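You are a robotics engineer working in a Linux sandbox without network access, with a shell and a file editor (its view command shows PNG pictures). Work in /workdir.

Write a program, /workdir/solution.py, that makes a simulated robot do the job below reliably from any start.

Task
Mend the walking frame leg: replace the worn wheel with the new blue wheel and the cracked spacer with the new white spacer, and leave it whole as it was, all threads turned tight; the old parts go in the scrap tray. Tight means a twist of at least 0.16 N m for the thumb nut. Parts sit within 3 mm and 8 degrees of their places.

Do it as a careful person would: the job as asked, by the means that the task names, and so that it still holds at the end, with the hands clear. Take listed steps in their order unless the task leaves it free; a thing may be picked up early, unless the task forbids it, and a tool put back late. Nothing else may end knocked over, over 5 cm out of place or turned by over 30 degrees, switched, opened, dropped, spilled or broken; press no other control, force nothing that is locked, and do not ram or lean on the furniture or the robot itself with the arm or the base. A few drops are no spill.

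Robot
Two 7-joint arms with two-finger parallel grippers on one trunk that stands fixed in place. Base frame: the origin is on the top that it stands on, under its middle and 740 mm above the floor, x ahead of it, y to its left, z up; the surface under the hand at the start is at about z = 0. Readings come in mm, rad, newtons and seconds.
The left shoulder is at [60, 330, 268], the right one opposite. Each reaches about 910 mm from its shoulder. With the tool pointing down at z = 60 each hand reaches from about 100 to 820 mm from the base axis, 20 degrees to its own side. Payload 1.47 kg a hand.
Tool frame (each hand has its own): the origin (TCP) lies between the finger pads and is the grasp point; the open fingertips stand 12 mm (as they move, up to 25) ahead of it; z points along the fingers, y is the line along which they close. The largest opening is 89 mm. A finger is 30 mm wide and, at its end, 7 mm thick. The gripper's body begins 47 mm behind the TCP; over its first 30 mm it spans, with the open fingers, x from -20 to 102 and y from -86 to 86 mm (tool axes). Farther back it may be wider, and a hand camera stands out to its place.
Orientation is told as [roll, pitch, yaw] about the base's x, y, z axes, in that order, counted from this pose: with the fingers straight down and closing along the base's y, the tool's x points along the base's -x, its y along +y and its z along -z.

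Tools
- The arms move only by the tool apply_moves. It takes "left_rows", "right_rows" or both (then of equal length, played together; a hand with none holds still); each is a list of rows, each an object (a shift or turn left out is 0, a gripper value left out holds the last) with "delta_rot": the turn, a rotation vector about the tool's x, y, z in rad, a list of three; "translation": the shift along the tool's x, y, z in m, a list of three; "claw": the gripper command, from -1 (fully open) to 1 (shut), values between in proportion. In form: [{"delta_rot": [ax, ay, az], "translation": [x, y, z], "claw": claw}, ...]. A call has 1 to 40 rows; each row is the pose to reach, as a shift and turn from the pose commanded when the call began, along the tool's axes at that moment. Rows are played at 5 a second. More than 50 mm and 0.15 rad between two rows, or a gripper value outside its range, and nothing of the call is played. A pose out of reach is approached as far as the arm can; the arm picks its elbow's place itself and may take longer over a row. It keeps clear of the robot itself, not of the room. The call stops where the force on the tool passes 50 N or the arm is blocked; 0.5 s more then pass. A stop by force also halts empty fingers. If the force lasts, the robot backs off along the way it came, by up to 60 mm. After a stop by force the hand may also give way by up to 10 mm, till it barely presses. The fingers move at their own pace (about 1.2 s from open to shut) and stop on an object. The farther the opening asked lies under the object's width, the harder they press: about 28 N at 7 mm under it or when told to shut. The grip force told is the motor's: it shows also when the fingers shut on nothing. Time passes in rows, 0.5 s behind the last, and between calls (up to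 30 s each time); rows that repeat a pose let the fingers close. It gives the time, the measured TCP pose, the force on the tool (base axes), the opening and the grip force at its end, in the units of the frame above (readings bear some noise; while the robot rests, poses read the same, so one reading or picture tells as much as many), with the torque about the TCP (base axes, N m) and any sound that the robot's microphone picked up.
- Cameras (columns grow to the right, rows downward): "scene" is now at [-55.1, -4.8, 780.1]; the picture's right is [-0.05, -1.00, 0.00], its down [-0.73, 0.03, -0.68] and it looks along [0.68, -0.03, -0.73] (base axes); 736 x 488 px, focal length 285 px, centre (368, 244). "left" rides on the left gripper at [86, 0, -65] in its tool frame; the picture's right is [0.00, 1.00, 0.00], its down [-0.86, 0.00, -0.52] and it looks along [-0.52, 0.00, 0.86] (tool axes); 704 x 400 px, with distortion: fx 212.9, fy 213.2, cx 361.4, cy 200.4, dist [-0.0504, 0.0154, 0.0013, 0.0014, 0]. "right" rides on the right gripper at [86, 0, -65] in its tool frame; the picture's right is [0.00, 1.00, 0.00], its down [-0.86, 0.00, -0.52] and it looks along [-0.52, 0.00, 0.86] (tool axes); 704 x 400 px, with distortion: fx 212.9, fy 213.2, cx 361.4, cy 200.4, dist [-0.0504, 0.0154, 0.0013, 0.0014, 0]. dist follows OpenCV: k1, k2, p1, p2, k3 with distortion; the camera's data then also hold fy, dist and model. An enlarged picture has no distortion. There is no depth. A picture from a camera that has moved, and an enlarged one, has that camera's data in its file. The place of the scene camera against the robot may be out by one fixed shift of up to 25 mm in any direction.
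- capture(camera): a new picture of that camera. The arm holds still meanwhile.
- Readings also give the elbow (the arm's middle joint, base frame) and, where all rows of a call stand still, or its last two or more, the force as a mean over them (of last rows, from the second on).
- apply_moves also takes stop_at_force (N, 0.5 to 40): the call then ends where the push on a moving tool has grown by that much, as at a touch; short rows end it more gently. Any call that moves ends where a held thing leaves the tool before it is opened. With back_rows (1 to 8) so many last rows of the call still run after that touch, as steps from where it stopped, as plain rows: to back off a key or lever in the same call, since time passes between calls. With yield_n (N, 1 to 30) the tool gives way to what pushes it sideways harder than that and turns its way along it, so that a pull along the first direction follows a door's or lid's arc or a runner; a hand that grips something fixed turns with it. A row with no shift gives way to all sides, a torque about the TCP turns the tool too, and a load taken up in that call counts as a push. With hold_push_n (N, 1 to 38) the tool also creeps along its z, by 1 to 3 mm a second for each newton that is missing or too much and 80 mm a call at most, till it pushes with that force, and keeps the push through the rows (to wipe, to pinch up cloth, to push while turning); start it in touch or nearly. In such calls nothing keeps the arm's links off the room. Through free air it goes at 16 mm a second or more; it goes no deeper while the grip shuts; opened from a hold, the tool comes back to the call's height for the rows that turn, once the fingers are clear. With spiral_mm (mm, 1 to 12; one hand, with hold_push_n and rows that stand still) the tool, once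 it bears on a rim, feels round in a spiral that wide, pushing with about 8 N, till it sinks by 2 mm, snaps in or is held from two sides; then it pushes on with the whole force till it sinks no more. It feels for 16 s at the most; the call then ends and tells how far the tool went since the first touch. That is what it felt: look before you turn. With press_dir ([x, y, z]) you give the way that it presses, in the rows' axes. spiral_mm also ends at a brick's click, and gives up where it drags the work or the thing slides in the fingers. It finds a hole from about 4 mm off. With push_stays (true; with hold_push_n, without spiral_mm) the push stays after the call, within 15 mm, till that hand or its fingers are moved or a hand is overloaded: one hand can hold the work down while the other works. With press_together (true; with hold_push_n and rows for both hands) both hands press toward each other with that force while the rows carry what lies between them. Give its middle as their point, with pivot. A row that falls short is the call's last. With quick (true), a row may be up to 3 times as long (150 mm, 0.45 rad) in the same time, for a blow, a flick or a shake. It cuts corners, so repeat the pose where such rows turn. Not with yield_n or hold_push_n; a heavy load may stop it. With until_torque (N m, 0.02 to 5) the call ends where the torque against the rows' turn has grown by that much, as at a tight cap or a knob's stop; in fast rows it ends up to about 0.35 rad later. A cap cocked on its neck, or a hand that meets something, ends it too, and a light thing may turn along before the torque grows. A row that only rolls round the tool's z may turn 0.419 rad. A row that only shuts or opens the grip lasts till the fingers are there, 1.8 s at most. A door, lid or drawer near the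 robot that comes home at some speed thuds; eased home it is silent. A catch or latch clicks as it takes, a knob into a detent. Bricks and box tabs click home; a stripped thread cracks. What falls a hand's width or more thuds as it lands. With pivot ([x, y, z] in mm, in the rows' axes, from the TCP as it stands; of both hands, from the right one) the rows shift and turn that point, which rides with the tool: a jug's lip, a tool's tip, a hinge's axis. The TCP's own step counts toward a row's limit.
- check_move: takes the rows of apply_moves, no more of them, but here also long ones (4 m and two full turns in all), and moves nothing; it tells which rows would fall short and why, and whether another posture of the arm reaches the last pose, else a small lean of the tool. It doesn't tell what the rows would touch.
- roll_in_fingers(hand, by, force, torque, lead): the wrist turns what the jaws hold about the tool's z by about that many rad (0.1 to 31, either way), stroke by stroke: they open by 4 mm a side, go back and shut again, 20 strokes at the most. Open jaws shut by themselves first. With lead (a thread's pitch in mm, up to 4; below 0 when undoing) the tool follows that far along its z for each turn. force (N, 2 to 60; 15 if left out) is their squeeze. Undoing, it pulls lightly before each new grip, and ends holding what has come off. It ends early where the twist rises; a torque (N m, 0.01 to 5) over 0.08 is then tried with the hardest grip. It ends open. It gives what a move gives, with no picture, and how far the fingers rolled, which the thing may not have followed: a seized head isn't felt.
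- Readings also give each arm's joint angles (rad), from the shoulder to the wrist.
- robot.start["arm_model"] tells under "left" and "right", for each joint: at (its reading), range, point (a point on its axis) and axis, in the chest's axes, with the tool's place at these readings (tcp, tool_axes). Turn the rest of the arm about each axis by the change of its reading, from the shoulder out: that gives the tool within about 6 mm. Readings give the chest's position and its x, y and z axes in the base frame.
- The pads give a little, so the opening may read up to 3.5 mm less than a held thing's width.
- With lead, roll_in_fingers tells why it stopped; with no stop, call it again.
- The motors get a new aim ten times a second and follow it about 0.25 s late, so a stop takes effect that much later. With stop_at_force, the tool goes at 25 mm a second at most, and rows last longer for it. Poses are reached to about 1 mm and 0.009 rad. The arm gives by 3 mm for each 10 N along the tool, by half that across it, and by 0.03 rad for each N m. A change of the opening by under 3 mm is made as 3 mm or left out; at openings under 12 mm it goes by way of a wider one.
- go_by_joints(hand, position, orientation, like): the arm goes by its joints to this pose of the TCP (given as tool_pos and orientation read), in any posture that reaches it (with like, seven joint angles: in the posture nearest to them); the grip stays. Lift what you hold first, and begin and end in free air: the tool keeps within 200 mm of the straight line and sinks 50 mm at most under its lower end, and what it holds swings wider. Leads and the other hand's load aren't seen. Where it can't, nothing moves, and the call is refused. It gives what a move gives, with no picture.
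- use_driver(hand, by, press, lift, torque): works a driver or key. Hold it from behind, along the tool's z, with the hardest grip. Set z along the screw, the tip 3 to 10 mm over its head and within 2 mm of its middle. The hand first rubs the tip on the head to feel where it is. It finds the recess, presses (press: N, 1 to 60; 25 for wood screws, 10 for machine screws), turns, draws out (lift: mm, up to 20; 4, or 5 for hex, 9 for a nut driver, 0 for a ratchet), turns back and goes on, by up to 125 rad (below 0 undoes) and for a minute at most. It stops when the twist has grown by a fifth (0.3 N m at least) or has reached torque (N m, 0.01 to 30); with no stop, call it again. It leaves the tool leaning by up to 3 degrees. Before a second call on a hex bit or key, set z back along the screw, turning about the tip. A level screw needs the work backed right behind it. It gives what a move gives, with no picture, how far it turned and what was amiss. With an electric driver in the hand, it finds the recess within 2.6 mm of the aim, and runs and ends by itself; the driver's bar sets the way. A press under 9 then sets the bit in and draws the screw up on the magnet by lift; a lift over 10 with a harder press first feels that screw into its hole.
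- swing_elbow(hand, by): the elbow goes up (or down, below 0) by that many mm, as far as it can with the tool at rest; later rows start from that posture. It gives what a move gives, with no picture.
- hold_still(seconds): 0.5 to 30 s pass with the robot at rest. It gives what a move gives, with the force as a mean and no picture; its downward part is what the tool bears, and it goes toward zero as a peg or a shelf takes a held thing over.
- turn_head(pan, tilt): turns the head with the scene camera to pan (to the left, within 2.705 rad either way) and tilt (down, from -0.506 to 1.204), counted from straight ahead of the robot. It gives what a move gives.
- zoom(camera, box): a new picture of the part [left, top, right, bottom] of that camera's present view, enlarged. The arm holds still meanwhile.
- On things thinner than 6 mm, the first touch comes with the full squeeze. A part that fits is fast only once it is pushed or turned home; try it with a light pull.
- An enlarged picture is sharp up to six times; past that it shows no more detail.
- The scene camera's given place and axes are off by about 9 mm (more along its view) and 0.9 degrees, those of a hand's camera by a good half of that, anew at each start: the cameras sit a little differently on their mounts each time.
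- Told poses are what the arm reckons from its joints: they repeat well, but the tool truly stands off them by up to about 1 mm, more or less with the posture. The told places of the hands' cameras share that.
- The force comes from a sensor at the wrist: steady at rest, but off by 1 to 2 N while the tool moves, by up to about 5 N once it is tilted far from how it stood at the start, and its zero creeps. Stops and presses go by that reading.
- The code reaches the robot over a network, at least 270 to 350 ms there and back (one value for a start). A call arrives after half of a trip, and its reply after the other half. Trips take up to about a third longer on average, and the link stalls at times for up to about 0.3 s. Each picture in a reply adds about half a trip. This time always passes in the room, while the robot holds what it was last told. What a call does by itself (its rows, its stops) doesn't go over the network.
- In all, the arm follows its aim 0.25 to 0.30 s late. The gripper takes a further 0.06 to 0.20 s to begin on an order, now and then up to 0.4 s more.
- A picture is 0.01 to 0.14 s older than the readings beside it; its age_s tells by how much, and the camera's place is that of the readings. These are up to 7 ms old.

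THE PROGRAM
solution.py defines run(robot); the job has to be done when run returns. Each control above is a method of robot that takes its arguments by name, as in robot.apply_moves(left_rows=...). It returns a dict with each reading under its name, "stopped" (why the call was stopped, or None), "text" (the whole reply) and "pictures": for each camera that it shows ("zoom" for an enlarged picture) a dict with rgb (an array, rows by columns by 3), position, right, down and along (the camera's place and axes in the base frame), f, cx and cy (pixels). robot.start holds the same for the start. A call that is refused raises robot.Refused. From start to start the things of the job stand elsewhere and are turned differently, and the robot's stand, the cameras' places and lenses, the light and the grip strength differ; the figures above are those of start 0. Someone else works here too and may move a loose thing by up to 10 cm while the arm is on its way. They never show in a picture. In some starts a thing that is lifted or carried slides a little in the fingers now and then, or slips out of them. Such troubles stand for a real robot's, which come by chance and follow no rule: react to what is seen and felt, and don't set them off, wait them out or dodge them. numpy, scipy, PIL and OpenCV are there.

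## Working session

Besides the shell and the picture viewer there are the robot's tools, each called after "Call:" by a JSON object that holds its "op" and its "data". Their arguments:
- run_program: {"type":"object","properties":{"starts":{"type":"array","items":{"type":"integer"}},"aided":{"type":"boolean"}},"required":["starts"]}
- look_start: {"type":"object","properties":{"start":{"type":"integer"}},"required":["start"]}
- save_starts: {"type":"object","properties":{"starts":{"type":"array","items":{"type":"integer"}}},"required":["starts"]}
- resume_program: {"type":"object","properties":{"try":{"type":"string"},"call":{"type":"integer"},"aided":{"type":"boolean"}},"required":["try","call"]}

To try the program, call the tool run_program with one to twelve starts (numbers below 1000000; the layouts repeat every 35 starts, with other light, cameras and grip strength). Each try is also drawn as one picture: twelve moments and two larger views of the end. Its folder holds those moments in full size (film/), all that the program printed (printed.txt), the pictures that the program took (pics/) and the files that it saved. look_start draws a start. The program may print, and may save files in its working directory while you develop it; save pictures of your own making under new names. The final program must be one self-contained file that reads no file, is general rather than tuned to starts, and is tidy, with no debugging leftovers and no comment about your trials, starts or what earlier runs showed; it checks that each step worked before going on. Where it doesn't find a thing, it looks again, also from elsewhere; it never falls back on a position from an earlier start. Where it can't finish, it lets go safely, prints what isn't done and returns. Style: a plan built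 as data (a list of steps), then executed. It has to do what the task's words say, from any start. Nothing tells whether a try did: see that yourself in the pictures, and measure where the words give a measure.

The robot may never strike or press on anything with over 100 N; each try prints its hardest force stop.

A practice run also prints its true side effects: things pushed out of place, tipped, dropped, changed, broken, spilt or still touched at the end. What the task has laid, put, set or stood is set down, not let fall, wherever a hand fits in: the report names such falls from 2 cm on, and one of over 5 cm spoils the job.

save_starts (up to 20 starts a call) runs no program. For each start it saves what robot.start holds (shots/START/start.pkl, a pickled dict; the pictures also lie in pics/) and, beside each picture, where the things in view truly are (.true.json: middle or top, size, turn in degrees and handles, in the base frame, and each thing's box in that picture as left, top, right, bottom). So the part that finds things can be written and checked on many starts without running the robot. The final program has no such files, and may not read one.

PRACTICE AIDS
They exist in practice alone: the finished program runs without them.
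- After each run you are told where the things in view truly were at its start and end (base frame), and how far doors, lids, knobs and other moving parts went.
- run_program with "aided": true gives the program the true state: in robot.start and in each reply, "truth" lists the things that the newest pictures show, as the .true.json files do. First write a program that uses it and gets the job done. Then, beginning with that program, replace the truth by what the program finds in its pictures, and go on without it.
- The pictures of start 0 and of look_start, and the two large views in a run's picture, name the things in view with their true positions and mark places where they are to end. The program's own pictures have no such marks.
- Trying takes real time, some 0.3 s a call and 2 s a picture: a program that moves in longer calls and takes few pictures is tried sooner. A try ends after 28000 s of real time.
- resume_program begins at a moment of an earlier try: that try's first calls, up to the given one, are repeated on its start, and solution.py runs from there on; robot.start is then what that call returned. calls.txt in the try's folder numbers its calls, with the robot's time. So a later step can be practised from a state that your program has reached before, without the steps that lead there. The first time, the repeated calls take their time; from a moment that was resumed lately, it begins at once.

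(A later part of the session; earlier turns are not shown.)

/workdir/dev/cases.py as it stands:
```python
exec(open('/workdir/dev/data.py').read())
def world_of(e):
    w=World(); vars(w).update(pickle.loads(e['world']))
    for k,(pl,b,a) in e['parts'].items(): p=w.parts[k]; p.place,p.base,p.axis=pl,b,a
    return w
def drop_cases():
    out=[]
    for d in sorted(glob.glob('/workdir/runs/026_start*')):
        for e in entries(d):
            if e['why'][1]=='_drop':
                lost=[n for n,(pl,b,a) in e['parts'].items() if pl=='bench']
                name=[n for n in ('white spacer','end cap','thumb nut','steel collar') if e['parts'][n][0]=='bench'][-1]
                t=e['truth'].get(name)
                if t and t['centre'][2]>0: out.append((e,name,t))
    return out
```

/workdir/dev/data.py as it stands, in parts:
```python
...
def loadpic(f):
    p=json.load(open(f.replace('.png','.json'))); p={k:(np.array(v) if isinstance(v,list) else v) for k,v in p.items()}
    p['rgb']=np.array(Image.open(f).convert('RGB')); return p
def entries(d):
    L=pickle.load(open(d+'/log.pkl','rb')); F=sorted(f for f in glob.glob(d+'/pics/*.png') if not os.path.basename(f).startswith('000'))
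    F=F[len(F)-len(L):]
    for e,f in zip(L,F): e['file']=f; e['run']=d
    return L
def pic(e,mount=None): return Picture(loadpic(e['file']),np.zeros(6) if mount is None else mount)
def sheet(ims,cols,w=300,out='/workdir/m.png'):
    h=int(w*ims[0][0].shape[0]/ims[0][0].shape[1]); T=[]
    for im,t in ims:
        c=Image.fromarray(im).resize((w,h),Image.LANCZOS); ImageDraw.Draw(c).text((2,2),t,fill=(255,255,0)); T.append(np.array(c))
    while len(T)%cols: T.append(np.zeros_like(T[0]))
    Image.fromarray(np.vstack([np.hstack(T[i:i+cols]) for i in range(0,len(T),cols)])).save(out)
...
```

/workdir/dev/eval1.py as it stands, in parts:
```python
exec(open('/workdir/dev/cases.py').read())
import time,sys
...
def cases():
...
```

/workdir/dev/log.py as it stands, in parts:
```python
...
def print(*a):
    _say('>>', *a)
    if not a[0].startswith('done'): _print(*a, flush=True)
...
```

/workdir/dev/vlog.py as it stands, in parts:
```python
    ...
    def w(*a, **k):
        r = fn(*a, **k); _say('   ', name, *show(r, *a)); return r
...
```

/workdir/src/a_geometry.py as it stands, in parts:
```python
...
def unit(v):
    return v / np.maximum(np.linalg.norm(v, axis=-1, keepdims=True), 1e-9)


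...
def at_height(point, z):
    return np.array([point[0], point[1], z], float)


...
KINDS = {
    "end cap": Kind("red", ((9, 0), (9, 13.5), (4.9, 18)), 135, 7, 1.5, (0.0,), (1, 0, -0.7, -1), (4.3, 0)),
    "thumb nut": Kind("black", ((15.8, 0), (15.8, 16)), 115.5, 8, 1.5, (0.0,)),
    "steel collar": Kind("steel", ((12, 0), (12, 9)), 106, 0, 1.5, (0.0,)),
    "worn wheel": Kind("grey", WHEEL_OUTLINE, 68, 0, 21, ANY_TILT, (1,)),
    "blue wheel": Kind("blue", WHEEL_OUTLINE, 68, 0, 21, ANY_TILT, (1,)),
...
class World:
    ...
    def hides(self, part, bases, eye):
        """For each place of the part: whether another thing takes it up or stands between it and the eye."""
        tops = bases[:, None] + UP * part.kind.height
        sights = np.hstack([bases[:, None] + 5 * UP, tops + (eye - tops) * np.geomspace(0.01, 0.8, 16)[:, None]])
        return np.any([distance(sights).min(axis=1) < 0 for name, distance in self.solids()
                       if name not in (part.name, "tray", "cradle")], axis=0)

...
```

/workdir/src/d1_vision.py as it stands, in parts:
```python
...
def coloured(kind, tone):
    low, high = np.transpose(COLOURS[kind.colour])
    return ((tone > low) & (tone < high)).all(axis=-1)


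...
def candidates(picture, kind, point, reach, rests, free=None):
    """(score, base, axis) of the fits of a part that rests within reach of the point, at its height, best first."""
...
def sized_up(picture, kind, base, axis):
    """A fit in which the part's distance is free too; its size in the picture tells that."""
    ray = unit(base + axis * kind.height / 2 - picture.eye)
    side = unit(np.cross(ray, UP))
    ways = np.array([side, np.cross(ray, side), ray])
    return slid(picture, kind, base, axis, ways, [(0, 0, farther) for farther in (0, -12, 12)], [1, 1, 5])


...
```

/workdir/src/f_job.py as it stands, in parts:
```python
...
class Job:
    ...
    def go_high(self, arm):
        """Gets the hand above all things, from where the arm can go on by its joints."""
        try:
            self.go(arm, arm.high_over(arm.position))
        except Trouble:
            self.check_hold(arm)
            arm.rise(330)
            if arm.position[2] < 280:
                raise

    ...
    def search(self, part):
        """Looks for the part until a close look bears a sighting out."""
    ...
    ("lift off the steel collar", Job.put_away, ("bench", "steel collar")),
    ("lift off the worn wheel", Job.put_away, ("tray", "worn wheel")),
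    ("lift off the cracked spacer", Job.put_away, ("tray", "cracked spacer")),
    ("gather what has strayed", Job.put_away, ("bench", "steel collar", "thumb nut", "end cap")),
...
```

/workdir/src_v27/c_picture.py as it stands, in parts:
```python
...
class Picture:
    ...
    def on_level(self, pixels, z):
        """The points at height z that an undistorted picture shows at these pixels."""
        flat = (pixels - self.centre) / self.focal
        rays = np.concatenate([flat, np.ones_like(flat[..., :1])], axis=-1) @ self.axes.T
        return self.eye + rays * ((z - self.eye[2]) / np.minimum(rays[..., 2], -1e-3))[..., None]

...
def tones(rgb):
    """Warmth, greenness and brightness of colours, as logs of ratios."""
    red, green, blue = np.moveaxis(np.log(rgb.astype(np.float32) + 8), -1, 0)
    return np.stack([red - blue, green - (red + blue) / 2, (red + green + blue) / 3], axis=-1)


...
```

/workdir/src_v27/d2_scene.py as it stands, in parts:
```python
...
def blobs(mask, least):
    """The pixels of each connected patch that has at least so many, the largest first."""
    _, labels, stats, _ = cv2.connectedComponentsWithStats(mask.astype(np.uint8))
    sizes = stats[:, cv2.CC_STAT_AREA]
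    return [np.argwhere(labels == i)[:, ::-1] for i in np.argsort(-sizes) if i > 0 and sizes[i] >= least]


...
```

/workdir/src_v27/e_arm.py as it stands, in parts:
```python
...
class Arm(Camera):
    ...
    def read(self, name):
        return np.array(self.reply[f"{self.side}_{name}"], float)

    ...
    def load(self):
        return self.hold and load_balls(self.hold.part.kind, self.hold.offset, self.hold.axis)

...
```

```bash
cd /workdir && grep -h -B1 "slipped out" runs/02[0157]_start*/log.txt | grep -v "^--" | cut -c1-95 | sed 's/  */ /g' | paste - - | sed 's/F \[.*>>/ >>/'; echo; n=$(grep -n "slipped" runs/028_start29/log.txt | tail -1 | cut -d: -f1); tail -n +$n runs/028_start29/log.txt | grep -A1 "choose_rescue\|let_go\|open_to<grip" | grep "choose_rescue\|find_part\|open_to" | head -24 | cut -c1-200 | sed 's/  */ /g'
```

```text
 #40 t77 r go<travel [591.3 65. 117.7 1.23 -0. ]  >> the end cap slipped out of the fingers
 #82 t444 r go<travel [490.5 214.8 128.6 0.49 0. ]  >> the steel collar slipped out of the fingers
 #104 t417 l go<travel [688.5 115.9 74.3 -0.52 -0.01]  >> the steel collar slipped out of the fingers
 #144 t549 l go<travel [606.6 65.7 233. -0.18 -0. ]  >> the blue wheel slipped out of the fingers
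 #156 t551 l rise<take [490.4 212.9 48.3 -0.26 -0.01]  >> the steel collar slipped out of the fingers

 choose_rescue end cap [661.56 253.49 9. ] [0.82 0.57 0. ] left [665.19 256.03 29.55 -2.53 -0.26] -> [733.51 131.09 30.73 -2.27 0.52] bench cost 188
 #296 t1007 l open_to<grip [665.9 256.1 29.7 -2.53 -0.26] F [0.8 0.4 0. ] Mz -0.03 gap 17.7 q237 [ 0.96 0.58 -2.29] el 73
 #301 t1019 l open_to<let_go [733.7 131.3 31.9 -2.27 0.52] F [ 0.1 -0.1 0.1] Mz 0.03 gap 39.7 q237 [ 0.98 0.22 -1.37] el 25
 find_part #303 end cap [741. 140. 0.] 20 [] ('true', [757.0, 178.0, 9.0], 'tilt', 88)
 choose_rescue end cap [757.91 178.49 9. ] [-0.1 -1. 0. ] left [761.71 178.11 29.68 -0.1 -0.26] -> [694.02 41.78 33.68 0.57 -0.26] bench cost 311
 #310 t1040 l open_to<grip [761.1 177.9 30. -0.1 -0.26] F [ 0.5 -0.3 -0.2] Mz 0.01 gap 18.0 q237 [0.93 0.09 0.21] el 13
 #315 t1053 l open_to<let_go [694.3 42. 30. 0.57 -0.26] F [0.3 0. 0. ] Mz 0.0 gap 40.3 q237 [ 0.94 -0.14 1.17] el 18
 find_part #317 end cap [691. 40. 0.] 20 [(0.65, [691.2, 39.9, 9.0], 0), (0.42, [688.7, 43.7, 9.0], 0)] ('true', [691.0, 40.0, 9.0], 'tilt', 88)
 choose_rescue end cap [691.19 39.92 9. ] [ 0.52 -0.86 0. ] left [687.39 37.63 29.55 0.54 -0.26] -> [687.07 37.34 33.55 0.57 -0.26] bench cost 296
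 #322 t1068 l open_to<grip [686.8 37.5 29.6 0.54 -0.26] F [ 0.2 -0.2 0.1] Mz 0.01 gap 18.0 q237 [ 0.92 -0.13 1.16] el 17
 #327 t1079 l open_to<let_go [686.6 36.9 29.4 0.57 -0.26] F [ 0.7 0. -0.1] Mz 0.02 gap 40.3 q237 [ 0.92 -0.14 1.18] el 18
 find_part #329 end cap [691. 40. 0.] 20 [(0.66, [690.2, 39.0, 9.0], 0), (0.42, [688.0, 42.9, 9.0], 0)] ('true', [690.0, 39.0, 9.0], 'tilt', 88)
 choose_rescue end cap [690.19 38.99 9. ] [ 0.52 -0.86 0. ] left [686.39 36.7 29.55 0.54 -0.26] -> [687.07 37.34 33.55 0.57 -0.26] bench cost 296
 #334 t1096 l open_to<grip [686.8 36.5 29.9 0.54 -0.26] F [ 1.4 -0.1 1.8] Mz 0.02 gap 18.0 q237 [ 0.92 -0.14 1.16] el 18
 #339 t1106 l open_to<let_go [687.4 36.9 30.1 0.57 -0.26] F [ 0.1 -0.6 0. ] Mz 0.02 gap 40.3 q237 [ 0.92 -0.15 1.18] el 19
 find_part #341 end cap [691. 39. 0.] 20 [(0.67, [690.1, 38.8, 9.0], 0), (0.41, [687.8, 42.6, 9.0], 0)] ('true', [690.0, 39.0, 9.0], 'tilt', 88)
 choose_rescue end cap [690.14 38.85 9. ] [ 0.52 -0.86 0. ] left [686.35 36.56 29.55 0.54 -0.26] -> [687.07 37.34 33.55 0.57 -0.26] bench cost 296
 #346 t1122 l open_to<grip [686.3 36.2 29.7 0.54 -0.26] F [ 0.2 -0.1 -0.2] Mz 0.02 gap 18.0 q237 [ 0.92 -0.14 1.15] el 18
 #351 t1132 l open_to<let_go [687.2 36.8 29.6 0.57 -0.25] F [ 0.4 -0.2 0.2] Mz 0.03 gap 40.3 q237 [ 0.93 -0.15 1.18] el 18
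 find_part #353 end cap [691. 39. 0.] 20 [(0.66, [691.4, 39.2, 9.0], 0), (0.43, [689.2, 42.9, 9.0], 0)] ('true', [691.0, 40.0, 9.0], 'tilt', 88)
 choose_rescue end cap [691.39 39.15 9. ] [ 0.54 -0.84 0. ] left [687.66 36.77 29.55 0.57 -0.26] -> [687.07 37.34 33.55 0.57 -0.26] bench cost 296
 #358 t1147 l open_to<grip [687.6 37.3 29.5 0.57 -0.26] F [ 0.3 -0.3 0.1] Mz 0.03 gap 18.3 q237 [ 0.93 -0.15 1.18] el 19
 #363 t1157 l open_to<let_go [687.4 37. 29.3 0.57 -0.27] F [ 0. -0.3 -0.1] Mz 0.02 gap 40.3 q237 [ 0.92 -0.16 1.18] el 20
 find_part #365 end cap [691. 40. 0.] 20 [(0.66, [691.8, 39.3, 9.0], 0), (0.4, [689.3, 43.0, 9.0], 0)] ('true', [691.0, 39.0, 9.0], 'tilt', 88)
```

```bash
cd /workdir && n=$(grep -n "slipped" runs/028_start20/log.txt | tail -1 | cut -d: -f1); tail -n +$n runs/028_start20/log.txt | grep "choose_\|find_part.* 20 \|open_to<grip" | head -24 | cut -c1-200 | sed 's/  */ /g'
```

```text
 find_part #153 steel collar [579. -51. 89.] 20 [(0.29, [559.6, -51.3, 101.0], 0), (0.24, [570.9, -30.7, 101.0], 0)] ('true', [759.0, -17.0, 11.0], 'tilt', 90)
 find_part #155 steel collar [ 601. -125. 89.] 20 [(0.42, [610.0, -123.9, 101.0], 0), (0.38, [602.4, -124.5, 101.0], 0)] ('true', [759.0, -17.0, 11.0], 'tilt', 90)
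 find_part #156 steel collar [ 609. -124. 86.] 20 [(0.43, [608.7, -124.4, 98.5], 0), (0.39, [601.6, -124.5, 98.5], 0)] ('true', [759.0, -17.0, 11.0], 'tilt', 90)
 choose_rescue steel collar [ 607.9 -124.7 95.95] [1. 0. 0.] left [ 596.1 -124.7 114.55 0. -0.52] -> [668.39 225.25 28.09 1.21 0.52] bench cost 160
 find_part #158 steel collar [ 608. -125. 84.] 20 [(0.4, [604.3, -130.7, 96.0], 0), (0.38, [608.1, -130.6, 96.0], 0)] ('true', [759.0, -17.0, 11.0], 'tilt', 90)
 find_part #159 steel collar [ 605. -131. 87.] 20 [(0.42, [605.1, -130.8, 99.4], 0), (0.38, [608.9, -130.7, 99.4], 0)] ('true', [759.0, -17.0, 11.0], 'tilt', 90)
 #162 t525 l open_to<grip [ 593.8 -131.3 119.7 0. -0.52] F [ 0.5 -0.2 -0.2] Mz 0.02 gap 0.0 q237 [ 0.72 -0.33 1.05] el 41
 choose_rescue steel collar [ 605.62 -130.8 101.69] [ 1. -0.02 0. ] left [ 586.39 -130.32 117.18 -0.03 -0.52] -> [666.13 219.21 32.93 1.21 0.52] bench cost 164
 find_part #165 steel collar [ 606. -131. 90.] 20 [(0.43, [602.4, -131.8, 101.7], 0), (0.42, [606.6, -131.5, 101.7], 0)] ('true', [759.0, -17.0, 11.0], 'tilt', 90)
 find_part #166 steel collar [ 602. -132. 87.] 20 [(0.43, [601.2, -131.8, 99.1], 0), (0.41, [606.2, -131.6, 99.1], 0)] ('true', [759.0, -17.0, 11.0], 'tilt', 90)
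 #169 t538 l open_to<grip [ 582.6 -131. 115.9 -0.03 -0.52] F [ 0.3 -0.3 -0.4] Mz 0.03 gap 0.0 q237 [ 0.69 -0.33 1.05] el 41
 choose_rescue steel collar [ 601.43 -131.77 100.42] [1. 0.05 0. ] left [ 589.65 -132.36 119.01 -3.09 0.52] -> [ 491.57 -249.26 28.09 -1.74 -0.52] bench cost 169
 find_part #173 steel collar [ 601. -132. 88.] 20 [(0.17, [582.3, -135.5, 100.4], 0), (0.15, [595.2, -136.4, 100.4], 0)] ('true', [759.0, -17.0, 11.0], 'tilt', 90)
 find_part #176 steel collar [ 601. -132. 88.] 20 [(0.48, [604.1, -140.2, 100.4], 0), (0.31, [610.0, -139.5, 100.4], 0)] ('true', [759.0, -17.0, 11.0], 'tilt', 90)
 find_part #177 steel collar [ 604. -140. 87.] 20 [(0.5, [603.8, -139.9, 98.9], 0), (0.32, [611.1, -139.2, 98.9], 0)] ('true', [759.0, -17.0, 11.0], 'tilt', 90)
 choose_rescue steel collar [ 603.49 -139.68 97.54] [ 0.98 -0.2 0. ] left [ 595.86 -138.14 115.13 -0.2 -0.26] -> [667.26 222.22 26.48 1.21 0.52] bench cost 156
 find_part #179 steel collar [ 603. -140. 86.] 20 [(0.48, [614.0, -136.8, 97.5], 0), (0.39, [603.2, -135.8, 97.5], 0)] ('true', [759.0, -17.0, 11.0], 'tilt', 90)
 find_part #180 steel collar [ 614. -137. 86.] 20 [(0.46, [613.9, -136.0, 98.0], 0), (0.39, [603.4, -136.9, 98.0], 0)] ('true', [759.0, -17.0, 11.0], 'tilt', 90)
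 choose_rescue steel collar [ 613.43 -135.83 96.03] [1. 0. 0.] left [ 601.63 -135.83 114.63 0. -0.52] -> [668.39 225.25 28.09 1.21 0.52] bench cost 149
 find_part #182 steel collar [ 613. -136. 84.] 20 [(0.42, [605.1, -132.8, 96.0], 0), (0.37, [596.2, -132.5, 96.0], 0)] ('true', [759.0, -17.0, 11.0], 'tilt', 90)
 find_part #183 steel collar [ 605. -133. 85.] 20 [(0.4, [607.0, -132.6, 96.6], 0), (0.35, [597.0, -132.5, 96.6], 0)] ('true', [759.0, -17.0, 11.0], 'tilt', 90)
 #186 t581 l open_to<grip [ 594.4 -132.9 116.6 -0. -0.52] F [0.2 0.1 0.1] Mz 0.0 gap 0.0 q237 [ 0.72 -0.24 1.09] el 30
 choose_rescue steel collar [ 606.14 -132.62 97.69] [1. 0. 0.] left [ 602.53 -132.62 122.13 -0. -0.52] -> [671.6 233.84 23.99 1.21 0.52] bench cost 167
 find_part #189 steel collar [ 606. -133. 86.] 20 [(0.41, [608.3, -132.1, 97.7], 0), (0.4, [605.5, -132.4, 97.7], 0)] ('true', [759.0, -17.0, 11.0], 'tilt', 90)
```

```bash
cd /workdir && cat > t.py <<'E'
exec(open('/workdir/dev/cases.py').read())
ims=[]
for e in entries('runs/028_start20'):
    if e['n'] in (156,177): ims.append((loadpic(e['file'])['rgb'],'20 '+str(e['n'])))
for s,name in ((21,'worn wheel'),(25,'blue wheel'),(18,'blue wheel'),(17,'worn wheel'),(17,'cracked spacer')):
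    L=[e for e in entries(f'runs/028_start{s}') if name in e['truth'] and e['cam']!='scene']
    best=None
    for e in L[-250:]:
        t=np.array(e['truth'][name]['centre'],float)
        if np.linalg.norm(t-L[-1]['truth'][name]['centre'])>3: continue
        d=loadpic(e['file']) if False else None
        j=json.load(open(e['file'].replace('.png','.json'))); v=t-np.array(j['position']); off=np.arccos(unit(v)@np.array(j['along']))
        sc=off*j['f']+ 0.2*np.linalg.norm(v)
        if best is None or sc<best[0]: best=(sc,e)
    e=best[1]; print(s,e['n'],e['truth'][name]); ims.append((loadpic(e['file'])['rgb'],f'{s} {name}'))
sheet(ims,4,w=390)
E
python3 t.py
```

```text
21 258 {'name': 'worn wheel', 'centre': [860.0, -128.0, 19.0], 'size': [125.0, 125.0, 38.0], 'yaw': 160.0, 'tilt': 180, 'foot_top_z': [0.0, 38.0]}
25 746 {'name': 'blue wheel', 'centre': [585.0, 112.0, 44.0], 'size': [125.0, 125.0, 38.0], 'yaw': 45.0, 'tilt': 28, 'foot_top_z': [-14.0, 102.0]}
18 219 {'name': 'blue wheel', 'centre': [597.0, 172.0, 19.0], 'size': [125.0, 125.0, 38.0], 'yaw': 8.0, 'tilt': 0, 'foot_top_z': [0.0, 38.0]}
17 1736 {'name': 'worn wheel', 'centre': [704.0, -179.0, 29.0], 'size': [125.0, 125.0, 38.0], 'yaw': 86.0, 'tilt': 10, 'foot_top_z': [-4.0, 62.0]}
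17 1445 {'name': 'cracked spacer', 'centre': [578.0, -281.0, 11.0], 'size': [24.0, 24.0, 16.0], 'yaw': -65.0, 'tilt': 90, 'foot_top_z': [-5.0, 27.0]}
```

View /workdir/m.png

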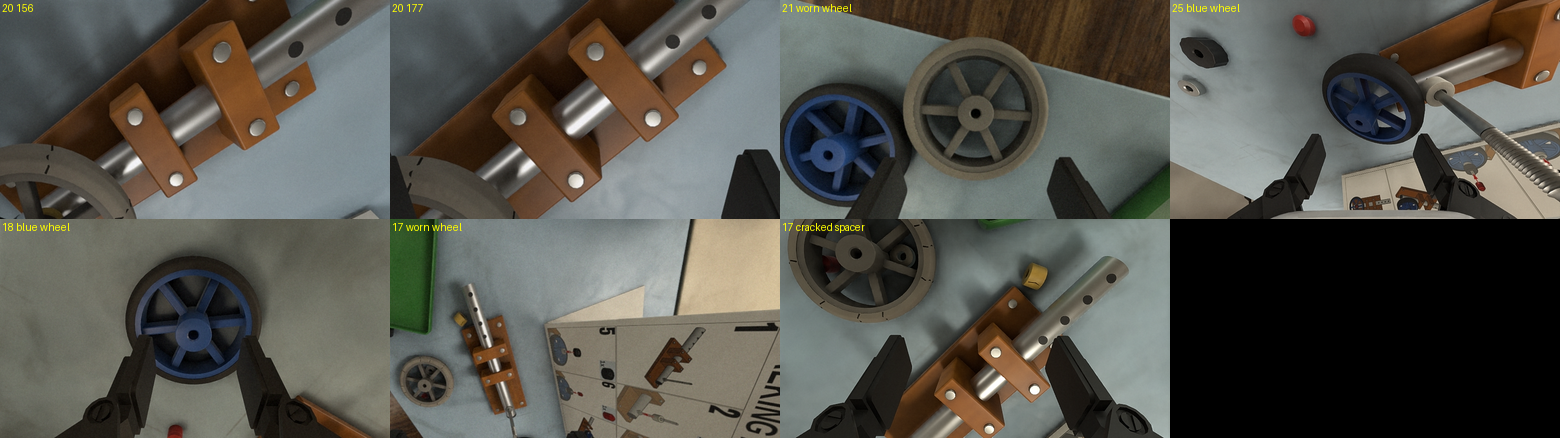

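```bash
cd /workdir && cat > dev/drops.py <<'E'
import re,sys,glob
for d in sorted(glob.glob(f'runs/{sys.argv[1]}_start*'),key=lambda d:int(d.split('start')[1])):
    L=open(d+'/log.txt').read().split('\n'); out=[]
    for i,l in enumerate(L):
        if m:=re.search(r'>>   the (.*) slipped',l):
            name=m[1]; t=None
            for k in L[i:i+400]:
                if name in k and (t:=re.search(r"\('true', \[(.*?)\], 'tilt', (\d+)\)",k)): break
            z=[x for x in L[max(i-5,0):i] if re.search(r'#\d+ t\d+',x)][-1]; z=re.search(r'\[(.*?)\]',z)[1].split()
            out.append(f"\n   {name} from {[round(float(v)) for v in z[:3]]} -> {t and t[1]} tilt {t and t[2]}")
        if (m:=re.search(r'choose_rescue (\w+ \w+) \[.*?\] \[(.*?)\] (\w+) \[(.*?)\] -> \[(.*?)\]',l)) and len(out)<14:
            t=None
            for k in L[i+1:i+30]:
                if 'choose_' in k or '>>' in k: break
                if m[1] in k: t=re.search(r"'tilt', (\d+)\)",k) or t
            out.append(f"[{float(m[2].split()[2]):.1f}:{float(m[4].split()[4]):.2f}>{float(m[5].split()[4]):.2f}={t and t[1]}]")
    print(d.split('_')[1],*out)
E
python3 dev/drops.py 028; n=$(grep -n "did not get through" runs/028_start17/log.txt | head -1 | cut -d: -f1); sed -n "$((n-4)),$((n+2))p" runs/028_start17/log.txt | cut -c1-260 | sed 's/  */ /g'
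```

```text
start17 
   thumb nut from [664, -211, 75] -> 733.0, -313.0, 15.0 tilt 90 
   worn wheel from [641, -444, 99] -> 704.0, -179.0, 29.0 tilt 10 
   cracked spacer from [628, -465, 85] -> 578.0, -281.0, 11.0 tilt 90 
   white spacer from [545, -66, 198] -> 1183.0, 862.0, -729.0 tilt 90 [0.0:-0.52>0.52=90] [0.0:-0.26>0.52=90] [0.0:-0.26>0.52=90] [0.0:-0.26>0.52=90] [0.0:-0.26>0.52=90] [0.0:-0.26>0.52=90]
start18 
   thumb nut from [689, -110, 75] -> 714.0, 89.0, 24.0 tilt 180 
   steel collar from [690, -186, 78] -> 1212.0, -253.0, -729.0 tilt 90 
   white spacer from [543, -16, 199] -> 627.0, -65.0, 11.0 tilt 90 [0.0:-0.26>0.52=0] 
   blue wheel from [539, -11, 217] -> None tilt None
start19 
   cracked spacer from [679, -440, 84] -> 670.0, -442.0, 12.0 tilt 180 
   white spacer from [586, -4, 198] -> 532.0, -70.0, 11.0 tilt 90 [0.0:0.00>0.00=90] [0.0:0.52>-0.52=180] 
   steel collar from [589, -11, 194] -> 549.0, 195.0, 5.0 tilt 0
start20 
   steel collar from [666, 217, 75] -> 759.0, -17.0, 11.0 tilt 90 [0.0:-0.52>0.52=90] [0.0:-0.52>0.52=90] [0.0:0.52>-0.52=90] [0.0:-0.26>0.52=90] [0.0:-0.52>0.52=90] [0.0:-0.52>0.52=90] [0.0:0.52>-0.52=90] [0.0:-0.52>0.52=90] [0.0:0.52>-0.52=90] [0.0:-0.26>0.52=90]
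start21 
   worn wheel from [723, -440, 99] -> 851.0, -130.0, 19.0 tilt 180 [1.0:-0.52>-0.52=None] [1.0:-0.52>-0.52=180] [1.0:-0.52>-0.52=180] [1.0:-0.52>-0.52=180] [1.0:-0.52>-0.52=180]
start22 
   end cap from [615, 216, 74] -> 604.0, 213.0, 9.0 tilt 0 
   steel collar from [565, 315, 75] -> 665.0, 165.0, 5.0 tilt 0 
   cracked spacer from [668, -392, 84] -> 540.0, -339.0, 11.0 tilt 90 [0.0:-0.26>0.52=180] 
   white spacer from [585, 44, 198] -> 481.0, 156.0, 8.0 tilt 0 [1.0:0.00>0.00=0] 
   thumb nut from [590, 40, 194] -> -1878.0, 1678.0, -724.0 tilt 90 [0.0:-0.26>-0.26=90] [0.0:-0.52>0.52=90] [0.0:-0.52>0.52=90] [0.0:-0.52>0.52=90] [0.0:-0.52>0.52=90] [0.0:-0.52>0.52=90] [0.0:-0.52>0.52=90]
start23 
   end cap from [616, 214, 75] -> 723.0, 138.0, 9.0 tilt 88 
   thumb nut from [616, 214, 76] -> 619.0, 194.0, 16.0 tilt 90 
   cracked spacer from [690, -324, 83] -> 566.0, -139.0, 11.0 tilt 90 [0.0:0.26>0.26=90] [0.0:-0.26>0.52=90] 
   steel collar from [541, 90, 194] -> 737.0, -191.0, 5.0 tilt 0 [1.0:0.00>0.00=0] [0.0:-0.52>0.52=0] [0.0:0.00>0.00=88] [0.0:0.00>0.00=88] [0.0:0.00>0.00=88] [0.0:0.00>0.00=88] [0.0:0.00>0.00=88] [0.0:0.00>0.00=88] 
   end cap from [690, 165, 42] -> 625.0, 153.0, 9.0 tilt 88
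start25 
   steel collar from [641, 365, 75] -> 696.0, 334.0, 5.0 tilt 0 
   cracked spacer from [752, -221, 83] -> 735.0, 20.0, 8.0 tilt 0 
   blue wheel from [591, 39, 213] -> 585.0, 112.0, 44.0 tilt 28
start26 
   cracked spacer from [714, -466, 84] -> 2552.0, -421.0, -729.0 tilt 90 
   thumb nut from [590, -60, 193] -> 442.0, 170.0, 15.0 tilt 90 [0.0:0.52>-0.52=0]
start29 
   end cap from [665, 14, 74] -> 724.0, 18.0, 9.0 tilt 90 
   white spacer from [544, 85, 198] -> 640.0, 198.0, 11.0 tilt 90 [0.0:-0.52>0.52=90] 
   thumb nut from [542, 90, 194] -> 622.0, 214.0, 8.0 tilt 0 [0.0:-0.52>0.52=90] 
   end cap from [627, 225, 63] -> 660.0, 253.0, 9.0 tilt 88 [0.0:-0.26>0.52=88] [0.0:-0.26>-0.26=88] [0.0:-0.26>-0.26=88] [0.0:-0.26>-0.26=88] [0.0:-0.26>-0.26=88] [0.0:-0.26>-0.26=88] [0.0:-0.26>-0.26=88] [0.0:-0.26>-0.26=88]
start31 
   steel collar from [690, -35, 74] -> 664.0, -42.0, 5.0 tilt 0 
   cracked spacer from [659, -388, 82] -> 651.0, -386.0, 12.0 tilt 180 
   blue wheel from [539, -109, 215] -> 572.0, 126.0, 19.0 tilt 0
start33 
   end cap from [565, 65, 76] -> 598.0, 171.0, 10.0 tilt 135 
   steel collar from [691, -136, 76] -> 617.0, -147.0, 5.0 tilt 180 
   white spacer from [544, -66, 198] -> 1077.0, -268.0, -729.0 tilt 90
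 #430 t939 l go<_dropping_go [ 666.3 -146.1 87.4 -0.67 -0.4 ] F [ 0.2 1.4 -0.5] Mz -0.06 gap 88.8 q237 [0.97 0.15 0.08] el 18
 find_part #431 white spacer [ 666. -146. 0.] 20 [(0.21, [671.9, -161.2, 12.0], 0), (0.14, [657.1, -135.9, 12.0], 0)] ('true', [1183.0, 862.0, -729.0], 'tilt', 90)
 find_part #432 white spacer [ 666. -146. 0.] 80 [(0.22, [697.0, -188.4, 12.0], 0), (0.2, [604.6, -162.6, 8.0], 1)] ('true', [1183.0, 862.0, -729.0], 'tilt', 90)
 #433 t948 l go<_dropping_go [556.6 -59.5 92.9 -1.96 -0.41] F [-3.2 5.4 10.2] Mz 0.05 gap 88.8 q237 [ 0.75 0.65 -1.41] el 84
 >> the arm did not get through
 #434 t949 l open_to<recover [556.7 -59.6 92.9 -1.96 -0.41] F [-3.8 5.8 10.4] Mz 0.06 gap 88.8 q237 [ 0.75 0.65 -1.41] el 85
 #435 t954 l rise<rise_clear [556.5 -60.6 193.9 -1.96 -0.4 ] F [ 0.2 1.1 -0.6] Mz 0.02 gap 88.8 q237 [ 0.64 0.68 -1.36] el 72
```

View /workdir/runs/028_start18/film.png

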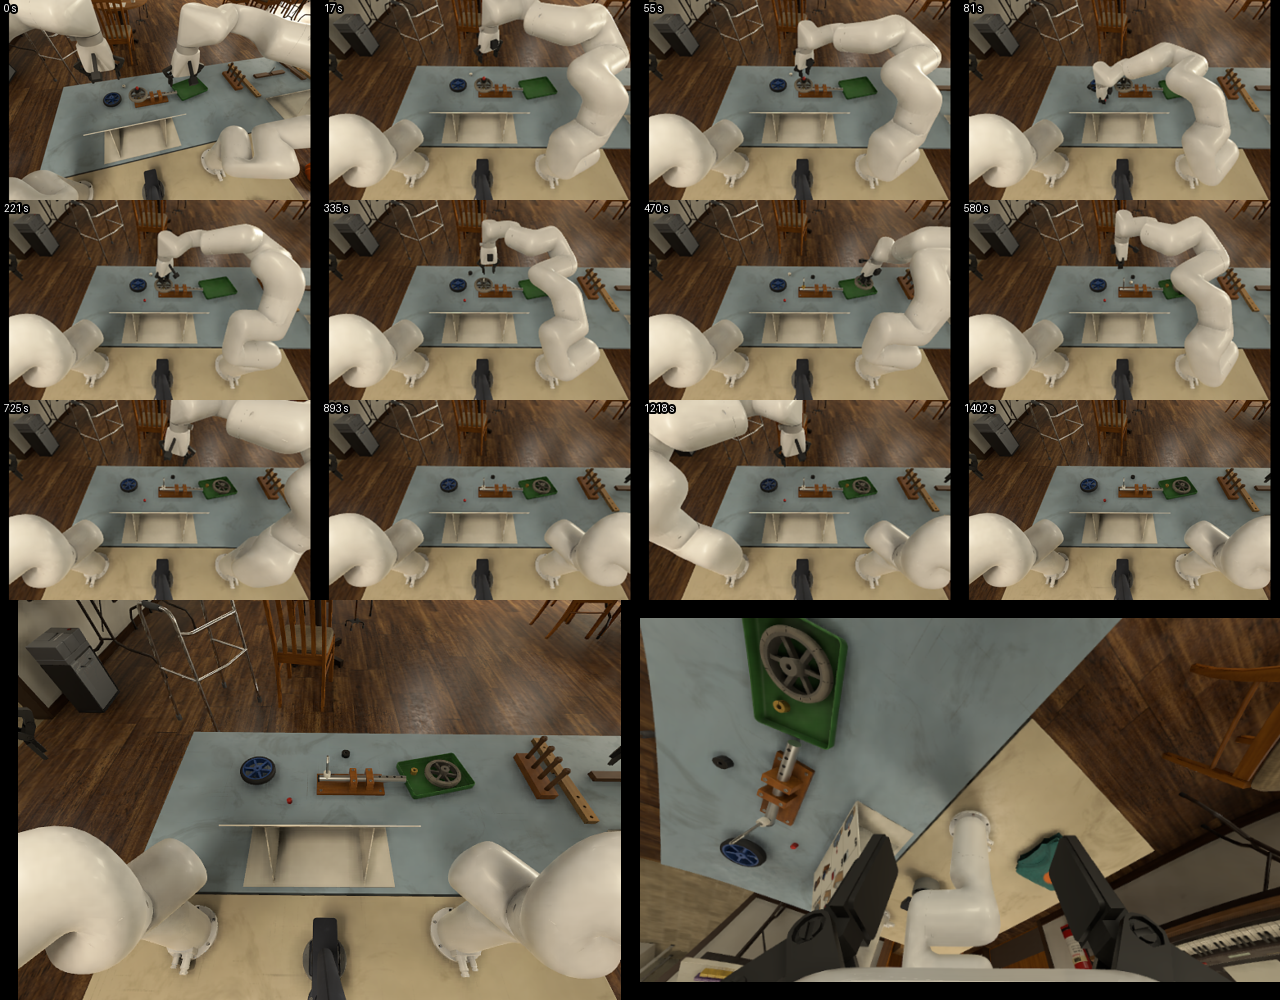

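```bash
cd /workdir && cat > t.py <<'E'
exec(open('/workdir/dev/cases.py').read())
L=entries('runs/028_start18'); ims=[]
n0=[int(l.split('#')[1].split()[0]) for l in open('runs/028_start18/log.txt').read().split('blue wheel slipped')[1].split('\n')[1:3] if '#' in l][0]
k=0
for e in L:
    if n0<e['n']<n0+75:
        p=pic(e,e.get('mount',e['head'])); t=tones(p.rgb); m=coloured(KINDS['blue wheel'],t)
        if m.mean()>0.006 and len(ims)<8:
            ims.append((p.rgb,f"{e['n']} {e['cam']}")); 
            b=blobs(m,50)[0].mean(0); c=p.on_level(b,19); w=world_of(e); part=w.parts['blue wheel']
            r=candidates(p,part.kind,at_height(c,0),40,[1]); print(e['n'],c,[(round(s,2),bb) for s,bb,a in r[:1]],r and sized_up(p,part.kind,*r[0][1:]), w.hides(part,at_height(c,0)[None],p.eye))
print({k:(v[0],v[1]) for k,v in e['parts'].items()})
sheet(ims,4,w=390)
E
python3 t.py
```

```text
233 [592.69 250.27  19.  ] [(np.float64(0.34), array([585.11, 234.  ,   0.  ]))] (np.float64(0.3624301227652613), array([588.5 , 237.8 ,  -6.19])) [False]
235 [590.41 216.64  19.  ] [(np.float64(0.15), array([600.51, 205.54,   0.  ]))] (np.float64(0.16746861526994933), array([595.23, 199.54,   9.46])) [False]
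236 [592.73 250.06  19.  ] [(np.float64(0.33), array([585.64, 233.4 ,   0.  ]))] (np.float64(0.3427601844074255), array([590.62, 239.83,  -9.66])) [False]
237 [591.8  249.94  19.  ] [(np.float64(0.35), array([591.06, 241.97,   0.  ]))] (np.float64(0.4392950776138851), array([585.29, 234.05,  12.35])) [False]
239 [592.41 250.08  19.  ] [(np.float64(0.33), array([585.71, 233.51,   0.  ]))] (np.float64(0.3357038987376062), array([589.05, 239.1 ,  -7.87])) [False]
243 [603.63 245.05  19.  ] [(np.float64(0.25), array([585.41, 233.66,   0.  ]))] (np.float64(0.2588606148981575), array([588.15, 237.01,  -5.19])) [False]
247 [592.67 250.07  19.  ] [(np.float64(0.35), array([585.29, 233.51,   0.  ]))] (np.float64(0.35160181229313847), array([589.93, 239.69,  -9.18])) [False]
251 [593.1 251.9  19. ] [(np.float64(0.34), array([589.13, 243.54,   0.  ]))] (np.float64(0.3553279478127173), array([586.82, 235.53,   8.28])) [False]
{'end cap': ('bench', array([464.63, 114.66,   0.  ])), 'thumb nut': ('bench', array([687.81, -86.04,   0.  ])), 'steel collar': ('bench', array([715.34,  94.89,   8.09])), 'worn wheel': ('tray', array([ 585.66, -428.15,    4.  ])), 'blue wheel': ('bench', array([605.93, 242.  ,   0.  ])), 'cracked spacer': ('tray', array([ 598.66, -328.42,    4.  ])), 'white spacer': ('axle', array([539.26,  -9.65,  52.  ]))}
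```

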